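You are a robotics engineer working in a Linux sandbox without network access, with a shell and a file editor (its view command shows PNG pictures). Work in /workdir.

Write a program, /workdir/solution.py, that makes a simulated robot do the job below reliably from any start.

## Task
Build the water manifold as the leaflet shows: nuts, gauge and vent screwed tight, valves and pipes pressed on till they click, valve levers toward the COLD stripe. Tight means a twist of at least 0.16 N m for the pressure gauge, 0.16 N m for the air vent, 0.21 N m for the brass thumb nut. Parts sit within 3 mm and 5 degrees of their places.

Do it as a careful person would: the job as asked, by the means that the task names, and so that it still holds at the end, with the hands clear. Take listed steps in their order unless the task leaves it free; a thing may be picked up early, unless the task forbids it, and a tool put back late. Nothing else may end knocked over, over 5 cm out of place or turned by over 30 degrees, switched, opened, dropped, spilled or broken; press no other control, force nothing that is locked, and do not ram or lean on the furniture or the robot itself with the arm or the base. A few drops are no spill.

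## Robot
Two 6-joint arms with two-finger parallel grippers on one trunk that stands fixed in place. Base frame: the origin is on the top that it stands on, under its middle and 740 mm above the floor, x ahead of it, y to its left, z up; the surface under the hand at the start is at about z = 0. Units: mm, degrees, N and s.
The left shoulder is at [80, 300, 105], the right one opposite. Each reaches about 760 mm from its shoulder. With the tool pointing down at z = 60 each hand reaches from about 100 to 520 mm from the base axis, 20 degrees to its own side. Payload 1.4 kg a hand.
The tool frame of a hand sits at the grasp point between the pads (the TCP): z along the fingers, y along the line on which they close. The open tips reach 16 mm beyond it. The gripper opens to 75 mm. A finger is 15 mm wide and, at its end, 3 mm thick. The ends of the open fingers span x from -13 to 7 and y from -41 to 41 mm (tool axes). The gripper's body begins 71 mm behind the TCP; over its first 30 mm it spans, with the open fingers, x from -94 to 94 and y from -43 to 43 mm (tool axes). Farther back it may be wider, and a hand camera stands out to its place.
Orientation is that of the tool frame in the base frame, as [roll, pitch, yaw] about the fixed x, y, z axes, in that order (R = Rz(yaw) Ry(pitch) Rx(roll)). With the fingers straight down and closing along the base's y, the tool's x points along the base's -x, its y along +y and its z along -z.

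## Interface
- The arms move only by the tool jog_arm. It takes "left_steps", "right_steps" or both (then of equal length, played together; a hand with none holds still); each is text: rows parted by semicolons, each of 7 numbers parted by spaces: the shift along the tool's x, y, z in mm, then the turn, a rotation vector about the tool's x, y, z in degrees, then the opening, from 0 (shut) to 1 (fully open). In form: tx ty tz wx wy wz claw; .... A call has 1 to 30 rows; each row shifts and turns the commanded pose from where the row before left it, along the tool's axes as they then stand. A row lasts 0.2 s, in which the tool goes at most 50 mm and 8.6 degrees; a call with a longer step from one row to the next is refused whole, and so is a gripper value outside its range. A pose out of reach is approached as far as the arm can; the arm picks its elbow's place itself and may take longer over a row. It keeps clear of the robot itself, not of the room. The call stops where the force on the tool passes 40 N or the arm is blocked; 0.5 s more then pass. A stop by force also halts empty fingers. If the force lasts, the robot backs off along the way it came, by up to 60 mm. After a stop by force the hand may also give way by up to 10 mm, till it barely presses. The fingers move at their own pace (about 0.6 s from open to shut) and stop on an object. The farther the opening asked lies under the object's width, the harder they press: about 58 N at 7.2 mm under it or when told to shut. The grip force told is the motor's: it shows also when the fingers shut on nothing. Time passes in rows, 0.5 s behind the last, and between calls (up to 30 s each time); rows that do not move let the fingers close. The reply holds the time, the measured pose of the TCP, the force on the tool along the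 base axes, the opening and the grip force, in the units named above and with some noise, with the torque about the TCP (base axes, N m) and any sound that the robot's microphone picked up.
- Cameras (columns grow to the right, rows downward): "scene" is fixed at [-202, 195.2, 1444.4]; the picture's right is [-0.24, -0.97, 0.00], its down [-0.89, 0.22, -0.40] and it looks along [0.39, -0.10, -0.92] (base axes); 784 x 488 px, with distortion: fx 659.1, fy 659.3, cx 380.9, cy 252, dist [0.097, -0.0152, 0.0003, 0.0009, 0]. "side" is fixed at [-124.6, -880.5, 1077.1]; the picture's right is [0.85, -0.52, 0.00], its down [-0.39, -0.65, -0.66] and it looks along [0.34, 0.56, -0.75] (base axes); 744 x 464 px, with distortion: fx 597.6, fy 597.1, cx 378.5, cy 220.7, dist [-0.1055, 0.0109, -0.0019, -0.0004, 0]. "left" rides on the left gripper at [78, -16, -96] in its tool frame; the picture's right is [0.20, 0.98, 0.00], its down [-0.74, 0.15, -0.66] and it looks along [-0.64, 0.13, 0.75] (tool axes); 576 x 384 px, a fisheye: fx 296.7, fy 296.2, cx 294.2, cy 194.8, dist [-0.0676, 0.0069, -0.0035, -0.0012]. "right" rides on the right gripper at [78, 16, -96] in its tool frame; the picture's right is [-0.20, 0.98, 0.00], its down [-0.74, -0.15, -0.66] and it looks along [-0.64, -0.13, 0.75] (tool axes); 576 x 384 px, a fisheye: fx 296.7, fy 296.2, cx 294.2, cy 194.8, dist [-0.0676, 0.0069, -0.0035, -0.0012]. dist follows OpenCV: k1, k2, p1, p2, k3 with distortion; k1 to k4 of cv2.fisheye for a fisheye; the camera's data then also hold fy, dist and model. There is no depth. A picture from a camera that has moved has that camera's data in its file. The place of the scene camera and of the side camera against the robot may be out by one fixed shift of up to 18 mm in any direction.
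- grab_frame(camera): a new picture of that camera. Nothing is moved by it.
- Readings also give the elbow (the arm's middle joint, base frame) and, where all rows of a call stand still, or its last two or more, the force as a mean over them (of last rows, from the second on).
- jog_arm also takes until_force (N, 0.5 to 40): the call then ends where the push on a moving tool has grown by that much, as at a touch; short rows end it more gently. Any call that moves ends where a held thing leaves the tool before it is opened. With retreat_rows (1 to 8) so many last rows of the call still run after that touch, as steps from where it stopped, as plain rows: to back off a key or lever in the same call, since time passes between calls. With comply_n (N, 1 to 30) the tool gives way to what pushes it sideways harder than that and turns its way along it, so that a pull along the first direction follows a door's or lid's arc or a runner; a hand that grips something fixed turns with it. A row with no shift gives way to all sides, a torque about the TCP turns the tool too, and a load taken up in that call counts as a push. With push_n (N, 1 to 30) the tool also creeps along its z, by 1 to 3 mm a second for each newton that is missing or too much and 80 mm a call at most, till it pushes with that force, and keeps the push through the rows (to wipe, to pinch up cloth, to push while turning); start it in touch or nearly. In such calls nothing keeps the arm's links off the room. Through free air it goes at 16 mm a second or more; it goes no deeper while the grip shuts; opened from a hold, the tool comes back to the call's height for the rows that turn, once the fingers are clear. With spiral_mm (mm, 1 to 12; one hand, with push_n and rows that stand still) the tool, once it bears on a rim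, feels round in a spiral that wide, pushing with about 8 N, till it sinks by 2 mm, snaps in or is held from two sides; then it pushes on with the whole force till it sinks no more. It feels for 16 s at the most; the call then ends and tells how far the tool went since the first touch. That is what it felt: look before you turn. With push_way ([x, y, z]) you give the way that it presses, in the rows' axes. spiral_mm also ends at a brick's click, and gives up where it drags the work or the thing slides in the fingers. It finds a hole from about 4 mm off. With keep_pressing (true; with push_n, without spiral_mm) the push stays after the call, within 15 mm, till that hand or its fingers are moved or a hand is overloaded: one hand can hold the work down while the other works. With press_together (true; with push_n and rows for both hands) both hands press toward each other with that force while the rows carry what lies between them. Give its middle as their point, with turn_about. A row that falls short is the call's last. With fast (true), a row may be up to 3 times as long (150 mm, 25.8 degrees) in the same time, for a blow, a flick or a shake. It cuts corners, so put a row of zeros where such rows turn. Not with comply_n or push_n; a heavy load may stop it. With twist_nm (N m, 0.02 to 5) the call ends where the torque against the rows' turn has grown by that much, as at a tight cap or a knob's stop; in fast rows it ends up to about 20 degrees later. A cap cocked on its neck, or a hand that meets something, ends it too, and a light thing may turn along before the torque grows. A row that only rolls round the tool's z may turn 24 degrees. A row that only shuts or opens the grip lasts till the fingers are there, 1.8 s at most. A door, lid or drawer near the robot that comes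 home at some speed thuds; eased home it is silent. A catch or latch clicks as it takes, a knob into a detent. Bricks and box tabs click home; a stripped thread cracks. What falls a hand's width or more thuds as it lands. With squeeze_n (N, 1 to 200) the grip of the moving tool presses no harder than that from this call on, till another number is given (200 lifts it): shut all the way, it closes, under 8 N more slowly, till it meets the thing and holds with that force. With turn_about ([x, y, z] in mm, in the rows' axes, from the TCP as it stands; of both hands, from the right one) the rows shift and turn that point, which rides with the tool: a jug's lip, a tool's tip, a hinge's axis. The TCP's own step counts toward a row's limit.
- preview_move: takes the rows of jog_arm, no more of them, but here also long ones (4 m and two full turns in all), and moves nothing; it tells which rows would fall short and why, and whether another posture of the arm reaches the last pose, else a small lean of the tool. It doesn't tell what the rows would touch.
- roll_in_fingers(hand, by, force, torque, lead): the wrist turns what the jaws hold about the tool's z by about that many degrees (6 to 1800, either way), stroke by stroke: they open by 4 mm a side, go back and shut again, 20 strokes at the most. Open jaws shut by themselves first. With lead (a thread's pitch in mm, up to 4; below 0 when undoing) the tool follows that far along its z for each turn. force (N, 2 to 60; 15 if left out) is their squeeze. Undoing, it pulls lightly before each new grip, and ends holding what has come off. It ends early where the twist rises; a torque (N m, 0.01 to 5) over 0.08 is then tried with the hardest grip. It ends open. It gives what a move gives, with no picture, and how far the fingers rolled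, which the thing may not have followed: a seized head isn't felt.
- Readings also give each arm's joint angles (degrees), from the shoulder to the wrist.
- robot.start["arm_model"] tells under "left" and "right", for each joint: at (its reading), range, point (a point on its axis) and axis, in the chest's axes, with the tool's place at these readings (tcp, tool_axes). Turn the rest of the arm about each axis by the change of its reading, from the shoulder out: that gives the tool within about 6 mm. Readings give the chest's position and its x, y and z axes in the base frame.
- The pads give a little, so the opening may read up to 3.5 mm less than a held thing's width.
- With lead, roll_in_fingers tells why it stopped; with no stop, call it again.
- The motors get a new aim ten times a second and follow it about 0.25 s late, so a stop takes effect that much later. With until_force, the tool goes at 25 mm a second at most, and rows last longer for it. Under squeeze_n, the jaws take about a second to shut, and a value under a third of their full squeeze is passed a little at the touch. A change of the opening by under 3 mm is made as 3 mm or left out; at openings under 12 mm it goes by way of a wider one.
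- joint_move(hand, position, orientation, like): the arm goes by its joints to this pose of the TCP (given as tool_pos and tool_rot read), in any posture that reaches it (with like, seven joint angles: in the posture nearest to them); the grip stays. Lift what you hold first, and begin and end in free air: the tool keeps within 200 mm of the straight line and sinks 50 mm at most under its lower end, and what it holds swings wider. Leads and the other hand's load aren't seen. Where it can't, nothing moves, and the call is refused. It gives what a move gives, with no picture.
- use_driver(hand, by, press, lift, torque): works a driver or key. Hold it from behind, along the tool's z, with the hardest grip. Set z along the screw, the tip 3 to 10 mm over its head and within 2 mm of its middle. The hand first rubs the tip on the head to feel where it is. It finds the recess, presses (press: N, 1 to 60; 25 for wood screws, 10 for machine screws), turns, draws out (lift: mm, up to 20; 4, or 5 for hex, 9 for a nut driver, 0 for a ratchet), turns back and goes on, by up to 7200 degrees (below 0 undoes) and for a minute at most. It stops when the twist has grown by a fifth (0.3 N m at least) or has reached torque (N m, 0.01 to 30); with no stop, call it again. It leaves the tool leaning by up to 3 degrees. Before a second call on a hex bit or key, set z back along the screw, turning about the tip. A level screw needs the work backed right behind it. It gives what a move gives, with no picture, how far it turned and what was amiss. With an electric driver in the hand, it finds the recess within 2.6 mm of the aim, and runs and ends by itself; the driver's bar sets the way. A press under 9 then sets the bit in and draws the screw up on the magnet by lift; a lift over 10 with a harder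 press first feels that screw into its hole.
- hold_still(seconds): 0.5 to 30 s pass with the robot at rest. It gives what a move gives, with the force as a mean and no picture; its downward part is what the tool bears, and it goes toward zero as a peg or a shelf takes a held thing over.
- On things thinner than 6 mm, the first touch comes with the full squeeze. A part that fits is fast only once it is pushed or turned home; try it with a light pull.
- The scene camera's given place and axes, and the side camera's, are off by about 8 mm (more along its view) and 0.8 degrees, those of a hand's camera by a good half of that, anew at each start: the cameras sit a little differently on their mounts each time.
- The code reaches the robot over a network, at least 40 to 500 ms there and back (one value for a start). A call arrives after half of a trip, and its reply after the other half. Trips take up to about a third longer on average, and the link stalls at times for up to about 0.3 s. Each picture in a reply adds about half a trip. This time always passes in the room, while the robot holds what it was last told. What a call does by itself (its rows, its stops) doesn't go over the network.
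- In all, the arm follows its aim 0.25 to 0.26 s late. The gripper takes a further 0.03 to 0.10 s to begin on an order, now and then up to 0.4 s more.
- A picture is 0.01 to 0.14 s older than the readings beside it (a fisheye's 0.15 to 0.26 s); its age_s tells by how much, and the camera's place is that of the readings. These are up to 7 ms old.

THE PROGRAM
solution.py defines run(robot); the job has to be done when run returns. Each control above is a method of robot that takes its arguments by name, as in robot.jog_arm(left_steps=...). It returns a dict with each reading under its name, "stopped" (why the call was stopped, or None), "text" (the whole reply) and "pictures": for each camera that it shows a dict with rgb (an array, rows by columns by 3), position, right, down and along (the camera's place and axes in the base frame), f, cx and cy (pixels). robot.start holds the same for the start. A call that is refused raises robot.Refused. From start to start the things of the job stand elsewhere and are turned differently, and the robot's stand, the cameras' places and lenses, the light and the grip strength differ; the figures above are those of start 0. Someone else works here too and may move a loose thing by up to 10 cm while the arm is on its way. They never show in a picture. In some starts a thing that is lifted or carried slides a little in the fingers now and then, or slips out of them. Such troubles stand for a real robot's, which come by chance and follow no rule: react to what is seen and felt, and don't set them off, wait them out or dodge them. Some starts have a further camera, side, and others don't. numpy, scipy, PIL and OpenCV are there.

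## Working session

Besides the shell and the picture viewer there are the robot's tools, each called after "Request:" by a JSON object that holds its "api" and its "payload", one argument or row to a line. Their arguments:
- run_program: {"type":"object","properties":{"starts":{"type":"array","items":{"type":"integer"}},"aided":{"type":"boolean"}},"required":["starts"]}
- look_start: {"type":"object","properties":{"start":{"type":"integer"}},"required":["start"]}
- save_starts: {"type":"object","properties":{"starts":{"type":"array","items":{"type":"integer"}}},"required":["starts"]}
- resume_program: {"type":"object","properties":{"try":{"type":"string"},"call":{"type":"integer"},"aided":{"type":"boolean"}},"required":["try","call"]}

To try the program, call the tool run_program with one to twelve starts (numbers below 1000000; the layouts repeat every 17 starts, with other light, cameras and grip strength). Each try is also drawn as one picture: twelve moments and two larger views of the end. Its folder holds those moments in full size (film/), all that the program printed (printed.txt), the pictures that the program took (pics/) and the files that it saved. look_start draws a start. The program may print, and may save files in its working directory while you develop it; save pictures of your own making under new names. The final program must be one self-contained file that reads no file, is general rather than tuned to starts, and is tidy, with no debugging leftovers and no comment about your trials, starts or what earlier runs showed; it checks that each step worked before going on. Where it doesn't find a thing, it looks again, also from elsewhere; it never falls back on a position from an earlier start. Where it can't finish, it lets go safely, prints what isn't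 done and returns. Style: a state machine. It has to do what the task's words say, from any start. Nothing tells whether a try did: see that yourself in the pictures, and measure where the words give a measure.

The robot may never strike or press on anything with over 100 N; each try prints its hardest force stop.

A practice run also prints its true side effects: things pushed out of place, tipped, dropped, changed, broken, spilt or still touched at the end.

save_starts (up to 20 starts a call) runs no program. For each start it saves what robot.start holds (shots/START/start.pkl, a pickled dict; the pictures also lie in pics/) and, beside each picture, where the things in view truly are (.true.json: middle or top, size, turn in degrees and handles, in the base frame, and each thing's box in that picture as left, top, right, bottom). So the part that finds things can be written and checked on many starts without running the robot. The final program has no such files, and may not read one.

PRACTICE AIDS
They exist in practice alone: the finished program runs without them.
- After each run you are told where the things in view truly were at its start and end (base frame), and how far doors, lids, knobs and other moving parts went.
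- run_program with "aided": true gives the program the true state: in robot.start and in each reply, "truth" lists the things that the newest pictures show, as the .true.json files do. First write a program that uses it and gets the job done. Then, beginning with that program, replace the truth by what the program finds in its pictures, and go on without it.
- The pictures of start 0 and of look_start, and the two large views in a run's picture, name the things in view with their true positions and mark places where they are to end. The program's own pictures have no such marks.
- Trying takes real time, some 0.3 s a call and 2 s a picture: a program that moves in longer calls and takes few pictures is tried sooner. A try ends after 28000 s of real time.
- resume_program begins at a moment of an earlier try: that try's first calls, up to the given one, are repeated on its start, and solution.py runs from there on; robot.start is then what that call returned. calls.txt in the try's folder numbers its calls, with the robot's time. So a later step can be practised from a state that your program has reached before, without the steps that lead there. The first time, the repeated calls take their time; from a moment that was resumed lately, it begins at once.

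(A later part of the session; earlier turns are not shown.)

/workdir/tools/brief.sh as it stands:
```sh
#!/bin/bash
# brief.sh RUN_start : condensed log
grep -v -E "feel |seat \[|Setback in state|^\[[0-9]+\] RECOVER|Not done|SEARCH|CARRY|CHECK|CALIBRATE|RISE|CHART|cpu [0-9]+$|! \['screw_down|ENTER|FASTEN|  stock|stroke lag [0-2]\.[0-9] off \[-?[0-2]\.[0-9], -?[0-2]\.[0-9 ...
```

```bash
cd /workdir && cat src/07_recognition.py; sed -n 1,400p src/08_bench.py
```

```text
# ------------------------------------------------------------------------------- recognition

def square(size):
    return np.ones((size, size), np.uint8)


def shoulder_range(places):
    return np.minimum(*(norm(places[..., :2] - shoulder(side)[:2]) for side in SIDE.values()))


def in_workspace(places):
    return (places[..., 0] > 20) & (shoulder_range(places) < 740) & (shoulder_range(places) > 80)


class Evidence:
    """For each colour, how much each pixel of a view speaks for or against a part being there."""

    def __init__(self, view):
        chances = view.chances.copy()
        brass = cv2.add(view.chances[..., BRASS], view.chances[..., COPPER] // 2)
        chances[..., BRASS] = cv2.morphologyEx(brass, cv2.MORPH_CLOSE, square(5))
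        chances[..., RED:COPPER] = cv2.dilate(chances[..., RED:COPPER], square(3))
        chances = chances / np.float32(255)
        self.view, self.wood = view, chances[..., WOOD]
        self.votes = 1.4 * chances - 0.4 - 0.6 * self.wood[..., None] * (1 - chances)
        self.votes[..., GREY] += 0.5 * self.wood + 0.3 * chances[..., BLACK]
        shade = sigmoid((view.tone[2] - 0.7 - np.log(view.rgb[..., 1] + np.float32(4))) / 0.1)
        self.votes[..., BLACK] = np.maximum(self.votes[..., BLACK], 1.2 * shade * self.wood - 1)
        self.open = view.inside(np.moveaxis(np.indices(self.wood.shape)[::-1], 0, -1), 1)
        self.hide(~self.open | view.mask(view.cover, 4))
        self.uncovered, self.raw_votes = self.open.copy(), self.votes.copy()

    def hide(self, mask):
        self.open &= ~mask
        self.votes[mask] = 0

    def show(self, mask):
        """Counts pixels again whose known bodies are in fact covered by a part."""
        mask = mask & self.uncovered
        self.open |= mask
        self.votes[mask] = self.raw_votes[mask]

    def explain(self, bodies):
        """Sets aside the colours of known bodies, but not those of what may lie on them."""
        mask = self.view.mask(bodies, 2)
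        self.open &= ~mask
        self.votes[mask] = self.votes[mask].clip(0)
        for colour in range(GREY, COPPER + 1):
            own = [([solid for solid in solids if solid.colour == colour], T) for solids, T in bodies]
            self.votes[self.view.mask(own, 3), colour] = 0

    def seeds(self, colour, reach):
        """Pixel places spread over the patches of one colour that lie on the table within reach."""
        patch = (self.votes[..., colour] > 0.2).astype(np.uint8)
        if colour in (BLACK, GREY):
            patch = cv2.morphologyEx(cv2.morphologyEx(patch, cv2.MORPH_CLOSE, square(3)), cv2.MORPH_OPEN, square(3))
        _, labels, stats, centres = cv2.connectedComponentsWithStats(patch)
        sizes = norm(self.view.on_level(centres, 15.0) - self.view.eye) / self.view.focal[0]
        found = []
        for k in np.flatnonzero(stats[1:, 4] * sizes[1:] ** 2 > (80 if colour in NAMES else 150)) + 1:
            pixels = np.argwhere(labels == k)[:, ::-1].astype(np.float32)
            count = int(len(pixels) * sizes[k] ** 2 / 900)
            found.append(centres[k])
            if 1 < count < min(9, len(pixels)):
                cv2.setRNGSeed(0)
                found += list(cv2.kmeans(pixels, count, None, (3, 8, 1.0), 1, cv2.KMEANS_PP_CENTERS)[2])
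        found = np.array(found, float).reshape(-1, 2)
        places = self.view.on_level(found, 15.0)
        return found[(self.view.rays(found)[:, 2] < -0.3) & in_workspace(places)
                     & (norm(places - self.view.eye) < reach)]

    def weigh(self, kind, poses, offsets=np.zeros((1, 2)), most=220):
        """For each pose and each shift in the picture: the area that speaks for it, shows, and faces us."""
        step = slice(None, None, max(1, len(kind.skin.points) // most))
        skin, view = kind.skin, self.view
        points = apply(poses, skin.points[step])
        facing = (skin.normals[step] @ np.swapaxes(poses[:, :3, :3], 1, 2) * unit(view.eye - points)).sum(-1)
        weights = np.maximum(facing, 0) * skin.areas[step] * step.step
        if kind.radius < 50:
            ways = (apply(inv(poses), [view.eye])[:, 0] - kind.middle) @ Skin.WAYS.T
            weights *= np.array([skin.exposed(int(way))[step] for way in ways.argmax(1)])
        uv = (view.project(points)[:, None] + offsets[:, None] + 0.5).astype(np.int32)
        rows, columns = np.clip(uv[..., 1], 0, len(self.open) - 1), np.clip(uv[..., 0], 0, self.open.shape[1] - 1)
        votes = (self.votes[rows, columns, skin.colours[step]] * weights[:, None]).sum(-1)
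        return votes, (self.open[rows, columns] * weights[:, None]).sum(-1), weights.sum(-1)

    def guess(self, kind, seed, mark, rest):
        """The best pose of one rest that puts a mark near a seed, its votes, and their share of its area."""
        upright = abs(rest[2, 2]) > 0.99
        yaws = np.arange(0, 1 if kind.round and upright else 180 if kind is CLAMP else 360, kind.yaw_step)
        poses = turn("z", yaws) @ rest
        marks = apply(poses, [mark])[:, 0]
        place = self.view.on_level(seed, marks[0, 2])
        poses[:, :3, 3] += place - marks
        stride = 5.0 * self.view.focal[0] / norm(place - self.view.eye)
        for steps in ((-1, 0, 1), (-1.8, -1.2, -0.6, 0, 0.6, 1.2, 1.8)):
            offsets = grid(steps, steps) * stride
            votes, shown, whole = self.weigh(kind, poses, offsets)
            poses, (i, j) = poses[np.argsort(-votes.max(1))[:3]], np.unravel_index(votes.argmax(), votes.shape)
        moved = self.view.on_level(seed + offsets[j], place[2]) - place
        return shift(*moved) @ poses[0], votes[i, j], votes[i, j] / max(shown[i, j], 0.6 * whole[i])

    def on_wood(self, kind, T):
        """Whether a thing is ringed by the table, which the pictures on the leaflet are not."""
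        around = self.view.project(ring(kind.radius + 12, 0, 36, apply(T, kind.middle)))
        known = self.view.inside(around) & (sample(self.open.astype(np.uint8), around[None])[0] > 0)
        return known.sum() < 10 or sample(self.wood, around[None])[0, known].mean() > 0.3


class Sighting:
    """A part's fitted pose in a view, and how well the colours there bear it out."""

    def __init__(self, evidence, kind, found):
        self.kind, self.fit, self.pose = kind, found, found.pose
        self.centre = apply(found.pose, kind.middle)
        self.support, shown, whole = (float(x.flat[0]) for x in evidence.weigh(kind, found.pose[None], most=600))
        self.visible, self.share = shown / whole, self.support / max(shown, 0.5 * whole)
        nearness = min(1.0, (240 / norm(self.centre - evidence.view.eye)) ** 0.7)
        self.refuted = self.visible > 0.6 and self.share < 0.15 - 1.2 * (1 - nearness)
        self.quality = found.score * np.clip(self.share / 0.55, 0, 1) * min(1.0, 0.3 + self.visible) * nearness

    @property
    def worth(self):
        return self.support * self.fit.score ** 2

    @property
    def clear(self):
        return self.share > 0.38 and self.fit.score > 0.45

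    def confirms(self, part):
        """Whether this is a known part for sure. One that has just been set down needs less to show for it."""
        distance = norm(self.centre - part.centre)
        if part.handled and distance < 7:
            return self.share > 0.38 and self.fit.score > 0.36
        return self.share > 0.42 and self.fit.score > 0.6 and (part.kind is not CLAMP or distance < 7)


def examine(evidence, kind, T, others=(), reaches=(10, 6, 3, 2)):
    """Fits a loose part's outline from a rough pose."""
    height, lean = (5.0, 8.0) if kind in (CLAMP, VENT, GAUGE) else (2.5, 3.0)
    prior = belief(T, (25, 25, height), (lean, lean, 15))
    return Sighting(evidence, kind, fit(evidence.view, kind.solids, T, prior, others, reaches))


def fit_plate(view, solids, T):
    """Fits the plate, with what is on it, from a pose that may be a few centimetres off."""
    poses, offsets = T @ turn("z", np.arange(-8, 9, 2.0)), grid(*[np.arange(-48, 49, 4.0)] * 2)
    votes = Evidence(view).weigh(PLATE, poses, offsets, 300)[0]
    i, j = np.unravel_index(votes.argmax(), votes.shape)
    T = shift(*(view.on_level(view.project(T[:3, 3]) + offsets[j], T[2, 3]) - T[:3, 3])) @ poses[i]
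    return fit(view, solids, T, belief(T, 30, 6), reaches=(25, 14, 8, 5, 3, 2, 2))


def recognise(evidence, kinds, others=(), reach=2500.0, reaches=(8, 5, 3, 2)):
    """All parts of these kinds that a view shows, the clearest first. They are hidden in the evidence."""
    tried, sightings = [], []
    for colour in sorted({colour for kind in kinds for colour, _ in kind.marks}):
        for seed in evidence.seeds(colour, reach):
            guesses = [(kind, *evidence.guess(kind, seed, mark, rest)) for kind in kinds
                       for c, mark in kind.marks if c == colour for rest in kind.rests]
            for kind, T, _, _ in sorted((g for g in guesses if g[3] > 0.25), key=lambda g: -g[2])[:3]:
                if not any(kind is other and max(gap(T, pose)) < 6 for other, pose in tried):
                    tried.append((kind, T))
                    sightings.append(examine(evidence, kind, T, others, reaches))
    found = []
    for sighting in sorted(sightings, key=lambda s: -s.worth):
        sighting = Sighting(evidence, sighting.kind, sighting.fit)
        if sighting.clear and evidence.on_wood(sighting.kind, sighting.pose):
            found.append(sighting)
            evidence.hide(evidence.view.mask([(sighting.kind.solids, sighting.pose)], 2))
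    return found


def spot_plate(views):
    """The plate's rough pose from the view that shows it best, or None."""
    found = [sighting for view in views for sighting in recognise(Evidence(view), [PLATE])]
    return levelled(max(found, key=lambda sighting: sighting.worth).pose) if found else None


# --------------------------------------------------------------------- what is on the table

CHART_STEP = 4
CHART = np.dstack([map_places()[::CHART_STEP, ::CHART_STEP], np.zeros(np.array(MAP_SHAPE) // CHART_STEP)])
OWN_SPACE = (CHART[..., 0] < 440) & (np.abs(CHART[..., 1]) < 390)
SURE = 0.45
LOOK_NOISE = np.diag([0.8, 0.8, 0.8, 0.4, 0.4, 0.4]) ** 2


def merged(*estimates):
    """The pose and the information that several pairs of pose and information come to."""
    base = estimates[0][0]
    total = sum(information for _, information in estimates)
    pull = sum(information @ untwist(inv(base) @ T) for T, information in estimates)
    return base @ twist(np.linalg.solve(total + 1e-3 * np.eye(6), pull)), total


@dataclass(eq=False)
class Part:
    """A loose part, and what the looks since it last moved have told about its pose.

    Where the last look had it sunk into the table, it is the arm that is off by as much. A bar's
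    backing is how much more of its outline has been seen this way round than end for end.
    """
    kind: Kind
    pose: np.ndarray
    quality: float = 0.0
    hole: tuple = None
    failures: int = 0
    sunk: float = 0.0
    backing: float = 0.0
    handled: bool = False
    information: np.ndarray = field(default_factory=lambda: np.zeros((6, 6)))

    @property
    def centre(self):
        return apply(self.pose, self.kind.middle)

    @property
    def body(self):
        return self.kind.solids, self.pose

    def askew(self, skew):
        """The pose to which fingers that come a little askew, by this rotation vector, turn the part."""
        pose = turned_about(self.centre, skew) @ self.pose
        lowest = [apply(T, self.kind.hull)[:, 2].min() for T in (self.pose, pose)]
        return shift(z=0.6 * (lowest[0] - lowest[1])) @ pose

    def move(self, pose, quality):
        self.pose, self.quality, self.sunk, self.information = pose, quality, 0.0, np.zeros((6, 6))

    def turn_by(self, symmetry):
        """Describes the same place of the part in another of its equal frames."""
        R = np.kron(np.eye(2), symmetry[:3, :3])
        R[:3, 3:] = np.radians(np.cross(symmetry[:3, 3], symmetry[:3, :3].T).T)
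        self.pose, self.information = self.pose @ symmetry, R.T @ self.information @ R

    def turn_toward(self, pose, frames):
        poses = self.pose @ frames
        turns = [gap(T, pose)[1] for T in poses] + 2 * angle_between(poses[:, :3, 2], pose[:3, 2])
        self.turn_by(frames[turns.argmin()])

    def update(self, sighting):
        kind, pose, told = self.kind, sighting.pose, sighting.fit.information
        estimates = [(pose, told @ np.linalg.inv(np.eye(6) + LOOK_NOISE @ told) + belief(pose, 30, 15))]
        distance, angle = gap(self.pose, pose)
        if distance < 7 and angle < 14:
            estimates.append((self.pose, 0.3 * self.information))
        else:
            self.quality = 0.0
        pose, self.information = merged(*estimates)
        rest, level = kind.resting(pose)
        if level:
            pose = merged((pose, self.information), (rest, belief(rest, (1e3, 1e3, 1.5), (0.3, 0.3, 1e3))))[0]
        self.sunk = max(0.0, -apply(pose, kind.hull)[:, 2].min())
        self.pose, self.quality = shift(z=self.sunk) @ pose, max(self.quality, sighting.quality)

    def clashes_with(self, other):
        """Whether this part and another one, or a sighting, claim the same room."""
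        if CLAMP in (self.kind, other.kind) and NUT in (self.kind, other.kind):
            return False
        mine = apply(self.pose, self.kind.middle + 0.6 * (self.kind.hull - self.kind.middle))
        theirs = apply(other.pose, other.kind.middle + 0.6 * (other.kind.hull - other.kind.middle))
        return norm(mine[:, None] - theirs).min() < 5


@dataclass(frozen=True)
class Joint:
    """How a part goes onto its seat. Heights are those of its foot above the seat.

    Out of line it first touches at the height entry; within the radius play it slips on. Led to the
    height probe, it is felt to be on if it gets below the height caught. A part that is laid is
    pushed by its bias along the plate's x, so that clamps stay off the coloured bands of the bars.
    A thread takes so many degrees and so much travel, and is then tried with a twist well over tight.
    """
    way: str
    entry: float
    probe: float
    caught: float
    play: float
    twist: float = 0.0
    degrees: float = 1.0
    travel: float = 0.0
    bias: float = 0.0


@dataclass(eq=False)
class Step:
    """One part of the leaflet. It is placed once the part is on its seat, and done once it is fast."""
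    panel: int
    kind: Kind
    seat: np.ndarray
    joint: Joint
    carrier: "Step" = None
    placed: bool = False
    fast: bool = False
    done: bool = False
    failures: int = 0
    fastenings: int = 0
    turned: float = 0.0

    @property
    def rise(self):
        """How high the part still stands above its seat, by the turns that it has had."""
        return 0.0 if self.fast else self.joint.travel * max(1 - self.turned / self.joint.degrees, 0.0)

    def solids(self):
        return [solid.placed(self.seat) for solid in self.kind.solids]


def leaflet():
    rows, ends = ((RED, BAR_Y), (BLUE, -BAR_Y)), (-SADDLE_X, SADDLE_X)
    bars = {colour: Step(2, BARS[colour], shift(0, y, 13.7), Joint("lay", 27, 11, 19.5, 2.0, bias=0.6))
            for colour, y in rows}
    clamps = [Step(3, CLAMP, shift(x, 0, 41.8), Joint("lay", 25, 11, 16.5, 1.3, bias=2.5 * np.sign(x))) for x in ends]
    nuts = [Step(4, NUT, shift(x, 0, 53.8), Joint("screw", 13, 4, 8.2, 1.3, 0.36, 2190, 7.4)) for x in ends]
    nipple = Joint("screw", 11.5, 1, 8.6, 1.8, 0.4, 1068, 4.4)
    fittings = [Step(5, kind, shift(NIPPLE_X, y, 48), nipple, bars[colour])
                for kind, (colour, y) in zip((VENT, GAUGE), rows)]
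    valves = [Step(6 + (colour == BLUE), VALVES[colour], shift(x, y, 48), Joint("press", 19.5, 7, 13.5, 2.5),
                   bars[colour]) for colour, y in rows for x in STUB_XS]
    pipes = [Step(8, PIPES[valve.kind.solids[1].colour], shift(z=35) @ valve.seat, Joint("press", 21, 8, 13.5, 1.5),
                  valve) for valve in valves]
    return [*bars.values(), *clamps, *nuts, *fittings, *valves, *pipes]


class Chart:
    """Where the table has been seen to be bare, where it is blocked, and where a look may be worthwhile."""

    def __init__(self):
        self.seen, self.wood, self.ridges = np.zeros((3, *CHART.shape[:2]))
        self.stood_on = np.zeros(CHART.shape[:2], bool)
        self.interest = 1.0 * in_workspace(CHART)

    def note(self, view, bodies, weight=1.0):
        uv = view.project(CHART)
        shows = view.inside(uv, 8) & (sample(view.mask(bodies + view.cover, 5).astype(np.uint8), uv) == 0)
        trust = weight * shows * (unit(view.eye - CHART)[..., 2] - 0.35).clip(0)
        mm = view.focal[0] / max(view.eye[2], 250)
        light = np.log(cv2.GaussianBlur(view.rgb[..., 1].astype(np.float32), (0, 0), 1.8 * mm) + 4)
        grooves = cv2.morphologyEx(light, cv2.MORPH_BLACKHAT, square(2 * round(7 * mm) + 1))
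        self.seen += trust
        self.wood += trust * (view.colours(uv)[..., WOOD] > 0.5)
        self.ridges += trust * sample(cv2.GaussianBlur(np.minimum(grooves, 0.4), (0, 0), 5.5 * mm), uv)
        self.interest *= 1 - 0.9 * shows * sight_value(view.eye, CHART)

    def mark(self, bodies):
        """Notes that what hides the table here is no wall, and forgets what has been taken for the table."""
        fresh = (grown(height_map(bodies), 20)[::CHART_STEP, ::CHART_STEP] > 0) & ~self.stood_on
        self.seen[fresh] = self.wood[fresh] = self.ridges[fresh] = 0
        self.stood_on |= fresh

    def bare(self, speckled=False):
        """Where there is nothing but table. Specks and thin lines on it are mostly grain or shadow."""
        known = self.stood_on | (self.seen > 0)
        rough = ((self.wood < 0.6 * self.seen) | (self.ridges > 0.07 * self.seen)).astype(np.uint8)
        if speckled:
            rough &= cv2.dilate(cv2.morphologyEx(rough, cv2.MORPH_OPEN, square(3)), square(5))
        return known & (rough == 0)

    def blocked(self):
        """The leaflet, the walls and any other wide stretch that is not seen to be table."""
        other = (~OWN_SPACE & ~self.stood_on & (self.wood <= 0.6 * self.seen)).astype(np.uint8)
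        return cv2.morphologyEx(cv2.morphologyEx(other, cv2.MORPH_CLOSE, square(3)), cv2.MORPH_OPEN, square(7)) > 0

    def walls(self):
        """Heights of what blocks the table. They rise away from the robot, as a leaning leaflet does."""
        blocked = self.blocked()
        total = np.cumsum(blocked, 0)
        run = total - np.maximum.accumulate(np.where(blocked, 0, total), 0)
        heights = np.where(blocked, 40 + 1.7 * run * CHART_STEP * CELL, 0)
        return np.kron(heights, np.ones((CHART_STEP, CHART_STEP))).astype(np.float32)

    def wonder(self, place, radius):
        """Makes a look round a place worthwhile."""
        self.interest = np.maximum(self.interest, np.exp(-norm(CHART[..., :2] - place[:2]) / radius))


class Bench:
    """The plate with what has been built on it, the rack and the loose parts."""

    def __init__(self):
        self.plate, self.rack, self.loose, self.steps = None, None, [], leaflet()
        self.chart, self.dropped, self.mishaps = Chart(), set(), []

    def assembly(self, without=()):
        """The solids of the plate and of all that is on it, in the plate's frame."""
        return PLATE.solids + [solid for step in self.steps if step.placed and step not in without
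                               for solid in step.solids]

    def built(self, without=()):
        return [] if self.plate is None else [(self.assembly(without), self.plate)]

    def bodies(self, without=()):
        rack = [] if self.rack is None else [(RACK_WOOD, self.rack)]
        return self.built(without) + rack + [part.body for part in self.loose if part not in without]

    def heights(self, without=()):
        """The height map of all but some loose parts or a step."""
        return np.maximum(height_map(self.bodies(without)), self.chart.walls())

    def parts(self, kind):
        return [part for part in self.loose if part.kind is kind]

    def lacking(self, kind, quality=0.0):
        """How many more parts of a kind are needed than have been seen that well."""
        return (sum(step.kind is kind and not step.placed for step in self.steps)
                - sum(part.quality >= quality for part in self.parts(kind)))

    def lose(self, part):
        self.loose.remove(part)
        self.chart.wonder(part.centre, 110)

    def drop(self, kind, place):
        self.dropped.add(kind)
        self.chart.wonder(place, 130)

    def on_plate(self, part):
        return (np.abs(apply(inv(self.plate), part.centre)[:2]) < (185, 95)).all()

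    def absorb(self, view, reach):
        """Brings the known parts within reach of a view up to date, adds new ones, and returns both."""
        self.dropped = {kind for kind in self.dropped if self.lacking(kind, SURE) > 0}
        evidence = Evidence(view)
        if self.dropped or any(self.on_plate(part) and not part.hole for part in self.loose):
            evidence.explain(self.built())
        else:
            evidence.hide(view.mask(self.built(), 3))
        seen, doubted = self.find_rack(evidence, reach), {}
        for part in sorted((part for part in self.loose if not part.hole), key=lambda part: -part.kind.radius):
            if self.on_plate(part):
                evidence.show(view.mask([part.body], 2))
            sighting = Sighting(evidence, part.kind, Fit(part.pose, None))
            if sighting.visible > 0.3 and norm(part.centre - view.eye) < reach + part.kind.radius:
                sighting = examine(evidence, part.kind, part.pose, self.bodies([part]))
                if not sighting.confirms(part):
                    doubted[part] = sighting
                    continue
                part.update(sighting)
                seen.append(part)
            evidence.hide(view.mask([part.body], 3))
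        others = self.built() + [part.body for part in seen]
        needed = [step.kind for step in self.steps if not step.placed]
        pipes = [kind for kind in PIPES.values() if kind in self.dropped or kind in (part.kind for part in doubted)]
        for kinds in (BARS.values(), SMALL_KINDS + pipes):
            for sighting in recognise(evidence, [kind for kind in kinds if kind in needed], others, reach):
                seen += self.admit(sighting, doubted)
        for part, sighting in doubted.items():
            if part in self.loose and part not in seen:
                if sighting.refuted:
                    self.lose(part)
                elif sighting.clear and sighting.quality > 0.6 * part.quality:
                    part.update(sighting)
                    seen.append(part)
        seen = [part for part in seen if part in self.loose]
        for part in seen:
            if part.kind in BARS.values():
                self.find_inlet(evidence, part)
        self.chart.mark(self.bodies([part for part in self.loose if part.quality < SURE and not part.hole]))
        self.chart.note(view, self.bodies())
        return seen

    def admit(self, sighting, doubted):
        """Takes in a newly recognised part, unless one that has been seen better is in its place."""
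        rivals = [part for part in self.loose if part.clashes_with(sighting)]
        if any(part.quality > 1.2 * sighting.quality and not (part in doubted and doubted[part].refuted)
               for part in rivals):
            return []
        if any(step.placed and Part(step.kind, self.plate @ step.seat).clashes_with(sighting) for step in self.steps):
            return []
        strays = [part for part, doubt in doubted.items()
                  if part.handled and doubt.refuted and norm(part.centre - sighting.centre) < 120]
        known = [part for part in rivals + strays if part.kind is sighting.kind]
        part = known[0] if known else Part(sighting.kind, sighting.pose)
        self.loose = [other for other in self.loose if other not in (*rivals, part)] + [part]
        doubted.pop(part, None)
        before = part.pose
        part.move(sighting.pose, 0.0)
        part.update(sighting)
        if part.handled or part.backing:
            part.turn_toward(before, part.kind.likenesses)
        return [part]

    def find_inlet(self, evidence, bar):
        """Weighs one more look at which end of a bar is its inlet."""
        kept, flipped = (examine(evidence, bar.kind, T, self.bodies([bar]), (5, 3, 2)).fit
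                         for T in bar.pose @ bar.kind.likenesses)
        bar.backing += kept.score * kept.count - flipped.score * flipped.count
        if bar.backing < 0:
            bar.turn_by(bar.kind.over)
            bar.backing *= -1

    def find_top(self, part):
        """Settles which side is the top of a clamp, nut or pipe, which look the same either way up.

        A clamp that is found on its edge has tipped off its nearest neighbour, with its top away from that.
        """
        top, ways = part.pose[:3, 2], [other.centre - part.centre for other in self.loose if other is not part]
        tipped = part.kind is CLAMP and not part.handled and abs(top[2]) < 0.5 and ways
        if part.kind in (CLAMP, NUT, *PIPES.values()) and (top @ min(ways, key=norm) > 0 if tipped else top[2] < -0.5):
            part.turn_by(part.kind.over)

    def find_rack(self, evidence, reach):
        """Places the rack by the pipes that are still in it, and returns these if they are seen."""
        racked = [part for part in self.loose if part.hole]
        holes = RACK_HOLES if self.rack is None else tuple(sorted(part.hole for part in racked))
        if not holes:
            return []
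        kind, view, sighting = rack_kind(holes), evidence.view, None
        others = self.built() + [part.body for part in self.loose if not part.hole]
        if self.rack is not None:
            sighting = Sighting(evidence, kind, Fit(self.rack, None))
            if sighting.visible > 0.4 and norm(self.rack[:3, 3] - view.eye) < reach + 80:
                prior = belief(self.rack, (15, 15, 2), (0.5, 0.5, 2))
                sighting = Sighting(evidence, kind, fit(view, kind.solids, self.rack, prior, others, (10, 6, 3, 2)))
            elif racked[0].quality > 0:
                evidence.hide(view.mask([part.body for part in racked], 4))
                return []
        if sighting is None or sighting.fit.count == 0 or sighting.share < 0.2:
            if sighting is not None and sighting.fit.count and sighting.refuted and racked[0].quality > 0:
                self.chart.wonder(self.rack[:3, 3], 110)
                for part in racked:
                    part.quality = 0.0
            sighting = next((found for found in recognise(evidence, [kind], others, reach + 80)
                             if found.visible > 0.9), None)
        if sighting is None or not sighting.clear:
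            return []
        if self.rack is None:
            racked = [Part(PIPES[hole[0]], sighting.pose, hole=hole) for hole in holes]
            self.loose += racked
        self.rack = levelled(sighting.pose)
        for part in racked:
            part.move(self.rack @ shift(*part.hole[1:], 8), max(sighting.quality, SURE))
            part.sunk = -sighting.pose[2, 3]
        evidence.hide(view.mask([part.body for part in racked], 3))
        return racked
```

```bash
cd /workdir && show(){ tools/brief.sh 019_start$1 150 | awk -F'[][]' -v a=$2 -v b=$3 '$2>=a&&$2<=b'; echo; }; show 212 325 352; show 212 505 560; show 213 1170 1250; show 214 1560 1595; show 218 1515 1575; show 209 1310 1375; cat src/06_hand.py
```

```text
[330] peck [0,0,10] tilt 2 F [0,-0,0]
[331] laid True [0,-1,0]
[334] placed? fit 0.92 n72 share 0.84 vis 1.00 [-0,0,0,0,-0,-0] turned 0 fast True
[334] PICK 5:nut ([116,396,7],0.59)
[334] route left grip 4 tilt 5 finish 6 onward 6
[339] anchor False
[339] ## Setback the left arm would meet the robot 
[339] INSPECT 5:nut ([116,396,7],0.59)
[339] ## Setback the left arm would meet the robot 
[339] PICK 5:nut ([480,405,7],0.83)
[339] route left grip 5 tilt 0 finish 1 onward 1
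[350] #46 took q0.83 [480,407,8] width 26.6 F [-0,0,-2]

[508] stroke lag 40.3 off [1,0,0] w 25.1 turned 2191 M -0.15 {0.36} TW11
[515] stroke lag 37.0 off [-0,-2,1] w 25.1 turned 2207 M 0.03 {0.36} TW13
[522] stroke lag 37.7 off [1,0,0] w 25.1 turned 2226 M -0.08 {0.36} TW12
[526] placed? fit 0.64 n62 share 0.86 vis 1.00 [0,-0,0,0,0,0] turned 2244 fast True
[526] INSPECT 4:nut ([116,396,7],0.59)
[529] ! ['go_and_face','go','follow'] stops so far: 1 | stopped in row 11 (left hand): the arm was blocked (arm near the robot's body)
[529] ## Setback the left arm did not get there: stopped in row 11 (left hand): the arm was blocked (arm near the robot's body) 
[529] INSPECT 4:nut ([116,396,7],0.59)
[529] ## Setback the left arm would meet the robot 
[529] INSPECT 4:nut ([116,396,7],0.59)
[529] ## Setback the left arm would meet the robot 
[529] INSPECT 4:nut ([116,396,7],0.59)
[529] ## Setback the left arm would meet the robot 
[529] INSPECT 4:nut ([116,396,7],0.59)
[532] anchor False
[532] PICK 4:nut ([119,395,7],0.8)
[532] route left grip 1 tilt 30 finish 999 onward 20
[543] #53 took q0.91 [118,396,7] width 25.3 F [-0,0,-1]
[543] stop at [330,-60,0]
[556] PICK 4:nut ([329,-60,7],0.45)
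[556] route right grip 5 tilt 0 finish 0 onward 0

[1174] stroke lag 56.0 off [1,0,-1] w 29.0 turned 1085 M 0.02 {0.4} TW4
[1178] stroke lag 55.3 off [1,-0,-0] w 29.0 turned 1085 M -0.08 {0.4} TW4
[1182] placed? fit 0.76 n109 share 0.76 vis 1.00 [-0,0,1,-0,-0,-0] turned 1085 fast True
[1182] PICK 10:red valve ([166,-188,11],0.81)
[1182] route right grip 150 tilt 30 finish 999 onward 28
[1188] anchor False
[1189] anchor False
[1195] ## Setback the right arm would meet the robot 
[1195] INSPECT 10:red valve ([167,-187,12],0.83)
[1198] PICK 10:red valve ([168,-185,11],0.83)
[1198] route right grip 172 tilt 15 finish 999 onward 50
[1211] #91 took q0.83 [167,-187,12] width 55.8 F [0,-0,-2]
[1211] stop at [314,-274,12]
[1220] anchor False
[1220] ## Setback the right hand does not come to rest where it should 
[1221] stop at [314,-214,12]
[1229] anchor False
[1229] ## Setback the right hand does not come to rest where it should 
[1230] stop at [294,-214,12]
[1240] PICK 10:red valve ([266,-205,11],0.45)
[1240] route left grip 123 tilt 50 finish 999 onward 24
[1248] anchor False

[1560] peck [-0,0,11] tilt 1 F [0,-2,6]
[1563] ! ['press','bear_down','exert'] heard: snap
[1563] exert 22 tool [272,102,92] F [0,0,22]
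[1564] exert 0 tool [274,99,96] F [-0,0,1]
[1564] pressed True [-0,-0,1]
[1568] placed? fit 0.66 n108 share 0.78 vis 1.00 [0,-0,2,0,-0,1] turned 0 fast True
[1568] PICK 13:blue valve ([54,-145,11],0.78)
[1568] route right grip 149 tilt 35 finish 999 onward 26
[1576] anchor False
[1576] ## Setback the right arm would meet the robot 
[1576] INSPECT 13:blue valve ([54,-145,11],0.78)
[1583] PICK 13:blue valve ([55,-144,11],0.78)
[1583] route right grip 155 tilt 30 finish 999 onward 49

[1522] peck [-0,-0,11] tilt 9 F [1,2,4]
[1524] ! ['press','bear_down','exert'] heard: snap
[1524] exert 22 tool [211,17,93] F [-0,-0,21]
[1525] exert 0 tool [212,18,94] F [-0,-0,-0]
[1525] pressed True [-0,-0,-0]
[1529] placed? fit 0.63 n124 share 0.73 vis 1.00 [0,-0,1,0,0,-0] turned 0 fast True
[1529] PICK 13:blue valve ([132,-360,12],0.65)
[1529] route right grip 156 [-6,11,0] tilt 13 finish 999 onward 47
[1537] ! ['go_above','go','follow'] stops so far: 1 | stopped in row 28 (right hand): the arm was blocked (arm near the robot's body)
[1537] ## Setback the right arm did not get there: stopped in row 28 (right hand): the arm was blocked (arm near the robot's body) 
[1537] INSPECT 13:blue valve ([132,-360,12],0.65)
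[1542] anchor False
[1543] anchor False
[1548] ## Setback the blue valve is not made out 
[1548] PICK 13:blue valve ([199,-201,10],0.62)
[1548] route right grip 156 tilt 15 finish 999 onward 47
[1554] anchor False
[1566] #127 took q0.69 [198,-203,11] width 37.4 F [0,-1,-2]
[1566] stop at [194,-586,12]

[1320] peck [-0,-1,12] tilt 1 F [6,-2,6]
[1322] ! ['press','bear_down','exert'] heard: snap
[1322] exert 22 tool [402,158,92] F [1,-0,22]
[1324] exert 0 tool [401,157,96] F [1,0,2]
[1324] pressed True [-0,0,1]
[1328] placed? fit 0.66 n107 share 0.82 vis 1.00 [-0,-0,1,0,-0,0] turned 0 fast True
[1328] PICK 13:blue valve ([283,-295,11],0.65)
[1328] route left grip 123 tilt 50 finish 999 onward 23
[1344] #97 took q0.65 [288,-294,15] width 37.5 F [-0,6,-2]
[1344] stop at [270,40,0]
[1346] anchor False
[1346] ## Setback the left arm did not get there: it is out of reach 
[1348] stop at [250,100,0]
[1352] anchor False
[1352] ## Setback the left arm did not get there: it is out of reach 
[1353] stop at [250,-20,0]
[1372] PICK 13:blue valve ([251,-13,28],0.45)
[1372] route left grip 3 tilt 0 finish 2 onward 2



# ------------------------------------------------------------------------------------- hands

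FULL_OPENING = 75
FRICTION_LEAD = np.array([0.25, 0.49, 0.52, 0.38, 0.36, 0.39])
DOWNWARD = np.array([1.0, 1.0, 1.0, -1.0, 1.0, 1.0])
STIFFNESS = np.radians([80.0, 80.0, 80.0, 10.0, 10.0, 10.0])
MOST_DROOP = np.array([0.8, 1.4, 1.8, 1.8, 1.2, 1.0])
RUN_UP = np.array([6.0, 4.0, 2.7, 1.3, 0.5, 0.0])


class Setback(Exception):
    """A step did not come off; the state machine looks again and starts that part anew."""


class Astray(Setback):
    """The plate is not where it was."""


class Hand:
    """One arm with its gripper and camera."""

    def __init__(self, robot, name):
        self.robot, self.name, self.side = robot, name, SIDE[name]
        self.arm, self.opening, self.slack = Arm(self.side), FULL_OPENING, 0.0
        self.reply, self.rested, self.clicks, self.calibrated = robot.start, True, 0, False
        self.aim, self.adrift = self.read_pose(), False
        self.q = inverse(self.side, self.aim)
        self.carry(0.0, np.zeros(3))
        picture = robot.start["pictures"][name]
        self.mount, self.tone = inv(self.aim) @ given_pose(picture), wood_tone([picture["rgb"]])
        self.lens = View(picture, self.mount, self.tone)
        self.blind = self.lens.mask([(gripper_solids(FULL_OPENING), np.eye(4))], 6).astype(np.uint8)

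    def reading(self, what):
        return self.reply[f"{self.name}_{what}"]

    def read_pose(self):
        T = shift(*self.reading("tool_pos"))
        T[:3, :3] = Rotation.from_euler("xyz", self.reading("tool_rot"), degrees=True).as_matrix()
        return T

    @property
    def tool(self):
        return self.arm.tool(self.q, self.slack)

    @property
    def width(self):
        return float(self.reading("grip_width"))

    def carry(self, weight, centre):
        """Allows from now on for a weight that hangs at a point of the tool."""
        self.weight, self.centre, self.droop, self.strain = weight, centre, np.zeros(6), np.zeros(6)

    def strain_for(self, q, force, point):
        """How far the soft joints' aims must lie beyond them to exert a force at a point of the tool."""
        return jacobian(self.side, q + self.arm.zeros, point)[:, :3] @ force / STIFFNESS

    def allowance(self, q):
        return self.droop + self.strain_for(q, UP * self.weight, self.centre)

    def note(self, reply):
        self.reply = reply
        q = inverse(self.side, self.read_pose())
        moved, self.q = q - self.q, q
        self.slack = float(np.clip(self.slack - moved[0] / Arm.PLAY[0], -1, 1))
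        heard = reply["text"].partition("heard:")[2].partition("\n")[0]
        self.clicks += "snap" in heard or "click" in heard

    def rows(self, poses):
        """The text that takes the commanded pose through these read poses."""
        steps = [np.r_[untwist(inv(A) @ B), self.opening / FULL_OPENING]
                 for A, B in itertools.pairwise([self.aim, *poses])]
        return "; ".join(" ".join(f"{value:.4f}" for value in step) for step in steps)

    def play(self, poses, rest=False, **options):
        """Runs through read poses, and tells why that stopped early, if it did."""
        poses, self.rested = np.array([*poses, *[poses[-1]] * 2 * rest]), False
        for some in (poses[first:first + 30] for first in range(0, len(poses), 30)):
            steps = {f"{self.name}_steps": self.rows(some)}
            try:
                if self.huddled(some) and "fall short" in self.robot.preview_move(**steps)["text"]:
                    self.arm.wariness += 4
                    raise Setback(f"the {self.name} arm would meet the robot")
                reply = self.robot.jog_arm(**steps, **options)
            except self.robot.Refused as refusal:
                raise Setback(f"a move of the {self.name} arm was refused") from refusal
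            self.aim = some[-1]
            self.note(reply)
            if reply["stopped"]:
                self.aim, self.strain, self.adrift = self.read_pose(), np.zeros(6), True
                return reply["stopped"]
            if "out of reach" in reply["text"]:
                self.anchor()
                return "it is out of reach"
        self.rested = rest
        return None

    def huddled(self, poses):
        """Whether the tool moves close to the robot's own body."""
        places = poses[:, :3, 3]
        near = min(norm(places - shoulder(self.side)).min(), norm(places[:, :2] - MAST).min() + 50) < 230
        return near and max(gap(self.aim, poses[-1])) > 3

    def anchor(self):
        """Makes sure of the commanded pose again, which the robot has changed on its own."""
        self.aim, self.strain, self.adrift = self.read_pose(), np.zeros(6), True
        with contextlib.suppress(self.robot.Refused):
            self.note(self.robot.joint_move(hand=self.name, position=self.reading("tool_pos"),
                                            orientation=self.reading("tool_rot"), like=self.reading("joint angles")))
            self.adrift = False

    def set_opening(self, opening):
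        self.opening = opening
        self.play([self.aim])

    def paced(self, q, speeds):
        """Read poses along a close-set joint path, one a row, at speeds in mm a row."""
        T = forward(self.side, q)
        step = inv(T[:-1]) @ T[1:]
        turns = np.degrees(Rotation.from_matrix(step[:, :3, :3]).magnitude())
        along = np.r_[0, np.cumsum(np.maximum(norm(step[:, :3, 3]), 4.6 * turns) + 1e-6)]
        limits = np.broadcast_to(speeds, len(q)).astype(float)
        limits[[0, -1]] = 10.0
        speeds = np.sqrt((limits ** 2 + 36 * np.abs(along[:, None] - along)).min(1))
        rows = np.r_[0, np.cumsum(np.diff(along) / speeds[1:])]
        marks = np.linspace(0, rows[-1], int(rows[-1]) + 2)[1:]
        return list(forward(self.side, np.stack([np.interp(marks, rows, joint) for joint in q.T], 1)))

    def follow(self, waypoints, roomy, speed=80.0):
        """Moves along a joint path, at that speed where the given test finds room and slowly elsewhere."""
        goal = waypoints[-1]
        way = np.sign(goal - next((q for q in waypoints[::-1] if travel_cost(q, goal) > 1), goal))
        q = close_set([inverse(self.side, self.aim), *waypoints[1:-1],
                       goal + way * FRICTION_LEAD + self.allowance(goal)])
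        self.strain = np.zeros(6)
        stopped = self.play(self.paced(q, np.where(roomy(q), speed, 24.0)), rest=True, fast=True)
        distance, angle = gap(forward(self.side, self.q), forward(self.side, goal))
        if not stopped and (self.adrift or distance > 20 or angle > 6):
            self.anchor()
        if stopped or distance > 20 or angle > 6:
            raise Setback(f"the {self.name} arm did not get there: {stopped or 'it fell short'}")

    def joints_for(self, goal, slack):
        wanted = self.arm.exact(goal, slack)
        if self.arm.room(wanted) < 0:
            raise Setback(f"the {self.name} arm does not reach")
        return wanted

    def steer(self, aims, **options):
        """Runs through joint aims, one a row, with rows put in between where they lie too far apart."""
        aims = np.clip(aims, LIMITS[:, 0] + 0.3, LIMITS[:, 1] - 0.3)
        rows, before = [], inverse(self.side, self.aim)
        for q in aims:
            distance, angle = gap(forward(self.side, before), forward(self.side, q))
            count = int(max(distance / 42, angle / 8.2) / (2.5 if options.get("fast") else 1)) + 1
            rows += list(np.linspace(before, q, count + 1)[1:])
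            before = q
        return self.play(list(forward(self.side, np.array(rows))), **options)

    def glide(self, goal, mm=8.0, **options):
        """Takes the tool straight to a world pose, so many mm a row, and tells why it stopped early."""
        wanted = self.joints_for(goal, self.slack)
        change, held = wanted - self.q, inverse(self.side, self.aim) - self.strain
        lead, still = np.sign(change) * FRICTION_LEAD + self.allowance(wanted), self.q + self.allowance(wanted)
        moving, self.strain = np.abs(change) > 0.25, np.zeros(6)
        held = np.clip(held, still - FRICTION_LEAD, still + FRICTION_LEAD)
        start, end = (forward(self.side, np.where(moving, q + lead, held)) for q in (self.q, wanted))
        move = untwist(inv(start) @ end)
        count = int(max(norm(move[:3]) / mm, norm(move[3:]) / 4)) + 1
        poses = np.array([start @ twist(move * k / count) for k in range(1, count + 1)])
        return self.steer(inverse(self.side, poses), **options)

    def exert(self, forces, point, **options):
        """Bears on what the tool touches with these forces, one a row, without turning."""
        base = inverse(self.side, self.aim) - self.strain
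        strains = np.array([self.strain_for(self.q, force, point) for force in forces])
        self.strain = strains[-1]
        return self.steer(base + strains, **options)

    def relax(self):
        """Lets the joints' aims come to where the joints are, so that nothing springs on opening."""
        self.strain = np.zeros(6)
        self.steer(np.linspace(inverse(self.side, self.aim), self.q, 3)[1:])

    def sweep(self, tools, push=0.0, **options):
        """Lets the fingers come to their opening, then runs through world poses, pushing down."""
        q = np.array([self.joints_for(T, 0.0) for T in tools])
        aims = q + np.sign(np.gradient(q, axis=0)) * FRICTION_LEAD + self.droop
        aims += [self.strain_for(posture, -UP * push, np.zeros(3)) for posture in q]
        self.strain = np.zeros(6)
        return self.steer([inverse(self.side, self.aim), *aims[1:], q[-1] + self.droop], **options)

    def settle(self, goal, within):
        """Comes to a pose with a slow run-up of all joints, which friction upsets least."""
        wanted = self.joints_for(goal, -1.0)
        for _ in range(2):
            path = wanted + self.allowance(wanted) + DOWNWARD * FRICTION_LEAD * (1 - RUN_UP[:, None])
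            path = np.clip(path, LIMITS[:, 0] + 0.3, LIMITS[:, 1] - 0.3)
            lead_in = self.paced(close_set([inverse(self.side, self.aim), path[0]]), 30.0)
            if self.play(lead_in + list(forward(self.side, path))):
                raise Setback(f"the {self.name} hand met something")
            miss = self.tool[:3, 3] - goal[:3, 3]
            if norm(miss * [1, 1, 0.4]) < within:
                return
            learnt = np.array([0.3, 0.6, 0.6, 0.6, 0.4, 0.4]) * (wanted - self.q)
            self.droop = np.clip(self.droop + learnt, -MOST_DROOP, MOST_DROOP)
        if norm(miss[:2]) > 5:
            self.droop = np.zeros(6)
            self.anchor()
            raise Setback(f"the {self.name} hand does not come to rest where it should")

    def picture(self):
        if not self.rested:
            self.play([self.aim])
        return self.robot.grab_frame(camera=self.name)["pictures"][self.name]

    def view_of(self, picture, q, slack):
        tool = self.arm.tool(q, slack)
        view = View(picture, tool @ self.mount, self.tone)
        view.cover = [(gripper_solids(round(self.width)), tool), *arm_bodies(self.side, q)[:2]]
        return view

    def coverage(self, q, points):
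        """For each of many postures, how well the camera makes out parts at these points."""
        cameras = self.arm.frames(q)[-1] @ self.mount
        uv = self.lens.pixel(apply(inv(cameras), points))
        shows = self.lens.inside(uv, 20) & (sample(self.blind, uv) == 0)
        return shows * sight_value(cameras[:, None, :3, 3], points)

    def find_mount(self, pictures):
        """Places the camera on the hand by the open fingers, which stand still in its pictures."""
        self.tone = wood_tone([p["rgb"] for p in pictures])
        steady = np.mean([p["rgb"] for p in pictures], 0).astype(np.uint8)
        view = View({**pictures[0], "rgb": steady}, self.mount, self.tone)
        light = np.log(steady[..., 1] + 4.0)
        dark = sigmoid((np.percentile(light[200:300, 120:460], 30) + 0.3 - light) / 0.08)
        view.set_colours(np.eye(7)[WOOD] * (1 - dark[..., None]) + np.eye(7)[BLACK] * dark[..., None])
        fingers = fit(view, gripper_solids(FULL_OPENING), np.eye(4), belief(np.eye(4), 4, 0.5),
                      reaches=(20, 12, 8, 5, 3, 2, 2))
        if fingers.score > 0.6:
            self.mount = inv(fingers.pose) @ self.mount
        return fingers.score > 0.6


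class Calibration:
    """A Kalman filter over the errors of both arms and the plate's place, fed with plate views."""

    def __init__(self, hands, plate):
        self.hands = hands
        self.state = np.r_[Arm.USUAL, Arm.USUAL, plate[:2, 3], heading(plate[:3, 0])]
        self.covariance = np.diag(np.r_[Arm.SPREAD, Arm.SPREAD, 50, 50, 10] ** 2)

    @staticmethod
    def plate_of(state):
        return shift(*state[24:26]) @ turn("z", state[26])

    @property
    def plate(self):
        return self.plate_of(self.state)

    def loosen(self, mm, degrees, plate=None):
        """Allows for the plate having been moved."""
        self.covariance[24:, 24:] += np.diag([mm, mm, degrees]) ** 2
        if plate is not None:
            self.state[24:] = np.r_[plate[:2, 3], heading(plate[:3, 0])]

    def update(self, hand, q, slack, view, found):
        first = 12 * self.hands.index(hand)
        used = np.r_[first:first + 12, 24:27]
        measured = inv(view.pose) @ found.pose

        def miss(state):
            camera = Arm(hand.side, state[first:first + 12]).tool(q, slack) @ hand.mount
            return untwist(inv(self.plate_of(state)) @ camera @ measured)

        lever = np.eye(6)
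        lever[:3, 3:] = np.radians(np.cross(inv(measured)[:3, 3], np.eye(3)).T)
        noise = (np.linalg.inv(found.information + np.eye(6) * 1e-4)
                 + lever @ np.diag([0.45] * 3 + [0.13] * 3) ** 2 @ lever.T)
        state, steps = self.state, np.eye(27)
        for _ in range(3):
            error, J = miss(state), np.zeros((6, 27))
            J[:, used] = np.stack([(miss(state + 0.01 * steps[k]) - error) * 100 for k in used], 1)
            spread = J @ self.covariance @ J.T + noise
            surprise = error + J @ (self.state - state)
            if surprise @ np.linalg.solve(spread, surprise) > 40:
                self.loosen(3, 1)
                spread = J @ self.covariance @ J.T + noise
            gain = self.covariance @ J.T @ np.linalg.inv(spread)
            state = self.state - gain @ surprise
        if surprise @ np.linalg.solve(spread, surprise) > 100:
            return False
        self.state, self.covariance = state, self.covariance - gain @ spread @ gain.T
        for k, each in enumerate(self.hands):
            each.arm = Arm(each.side, state[12 * k:12 * k + 12])
        return True


def sight_value(eye, points):
    """How well parts at these points of the table can be made out from a camera's place."""
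    distance = norm(points - eye)
    return np.clip((eye[..., 2] / distance - 0.45) / 0.3, 0, 1) * np.clip((620 - distance) / 220, 0, 1)


def viewpoints(arm, target, distance):
    """Postures whose camera sees a point between the fingertips, and how steeply each looks down."""
    yaw, tilt, way = grid(range(-180, 180, 15), (0, 12, 24, 36, 50, 65), range(-90, 91, 30)).T
    outward = heading(np.asarray(target) - shoulder(arm.side))
    T = turn("z", outward + way) @ turn("y", 180 - tilt) @ turn("z", yaw)
    sight = T[:, :3, :3] @ unit([-0.43, 0.1 * arm.side, 0.9])
    T[:, :3, 3] = target - sight * distance - T[:, :3, :3] @ [78, -16 * arm.side, -96]
    return arm.solve(T), angle_between(sight, -UP)
```

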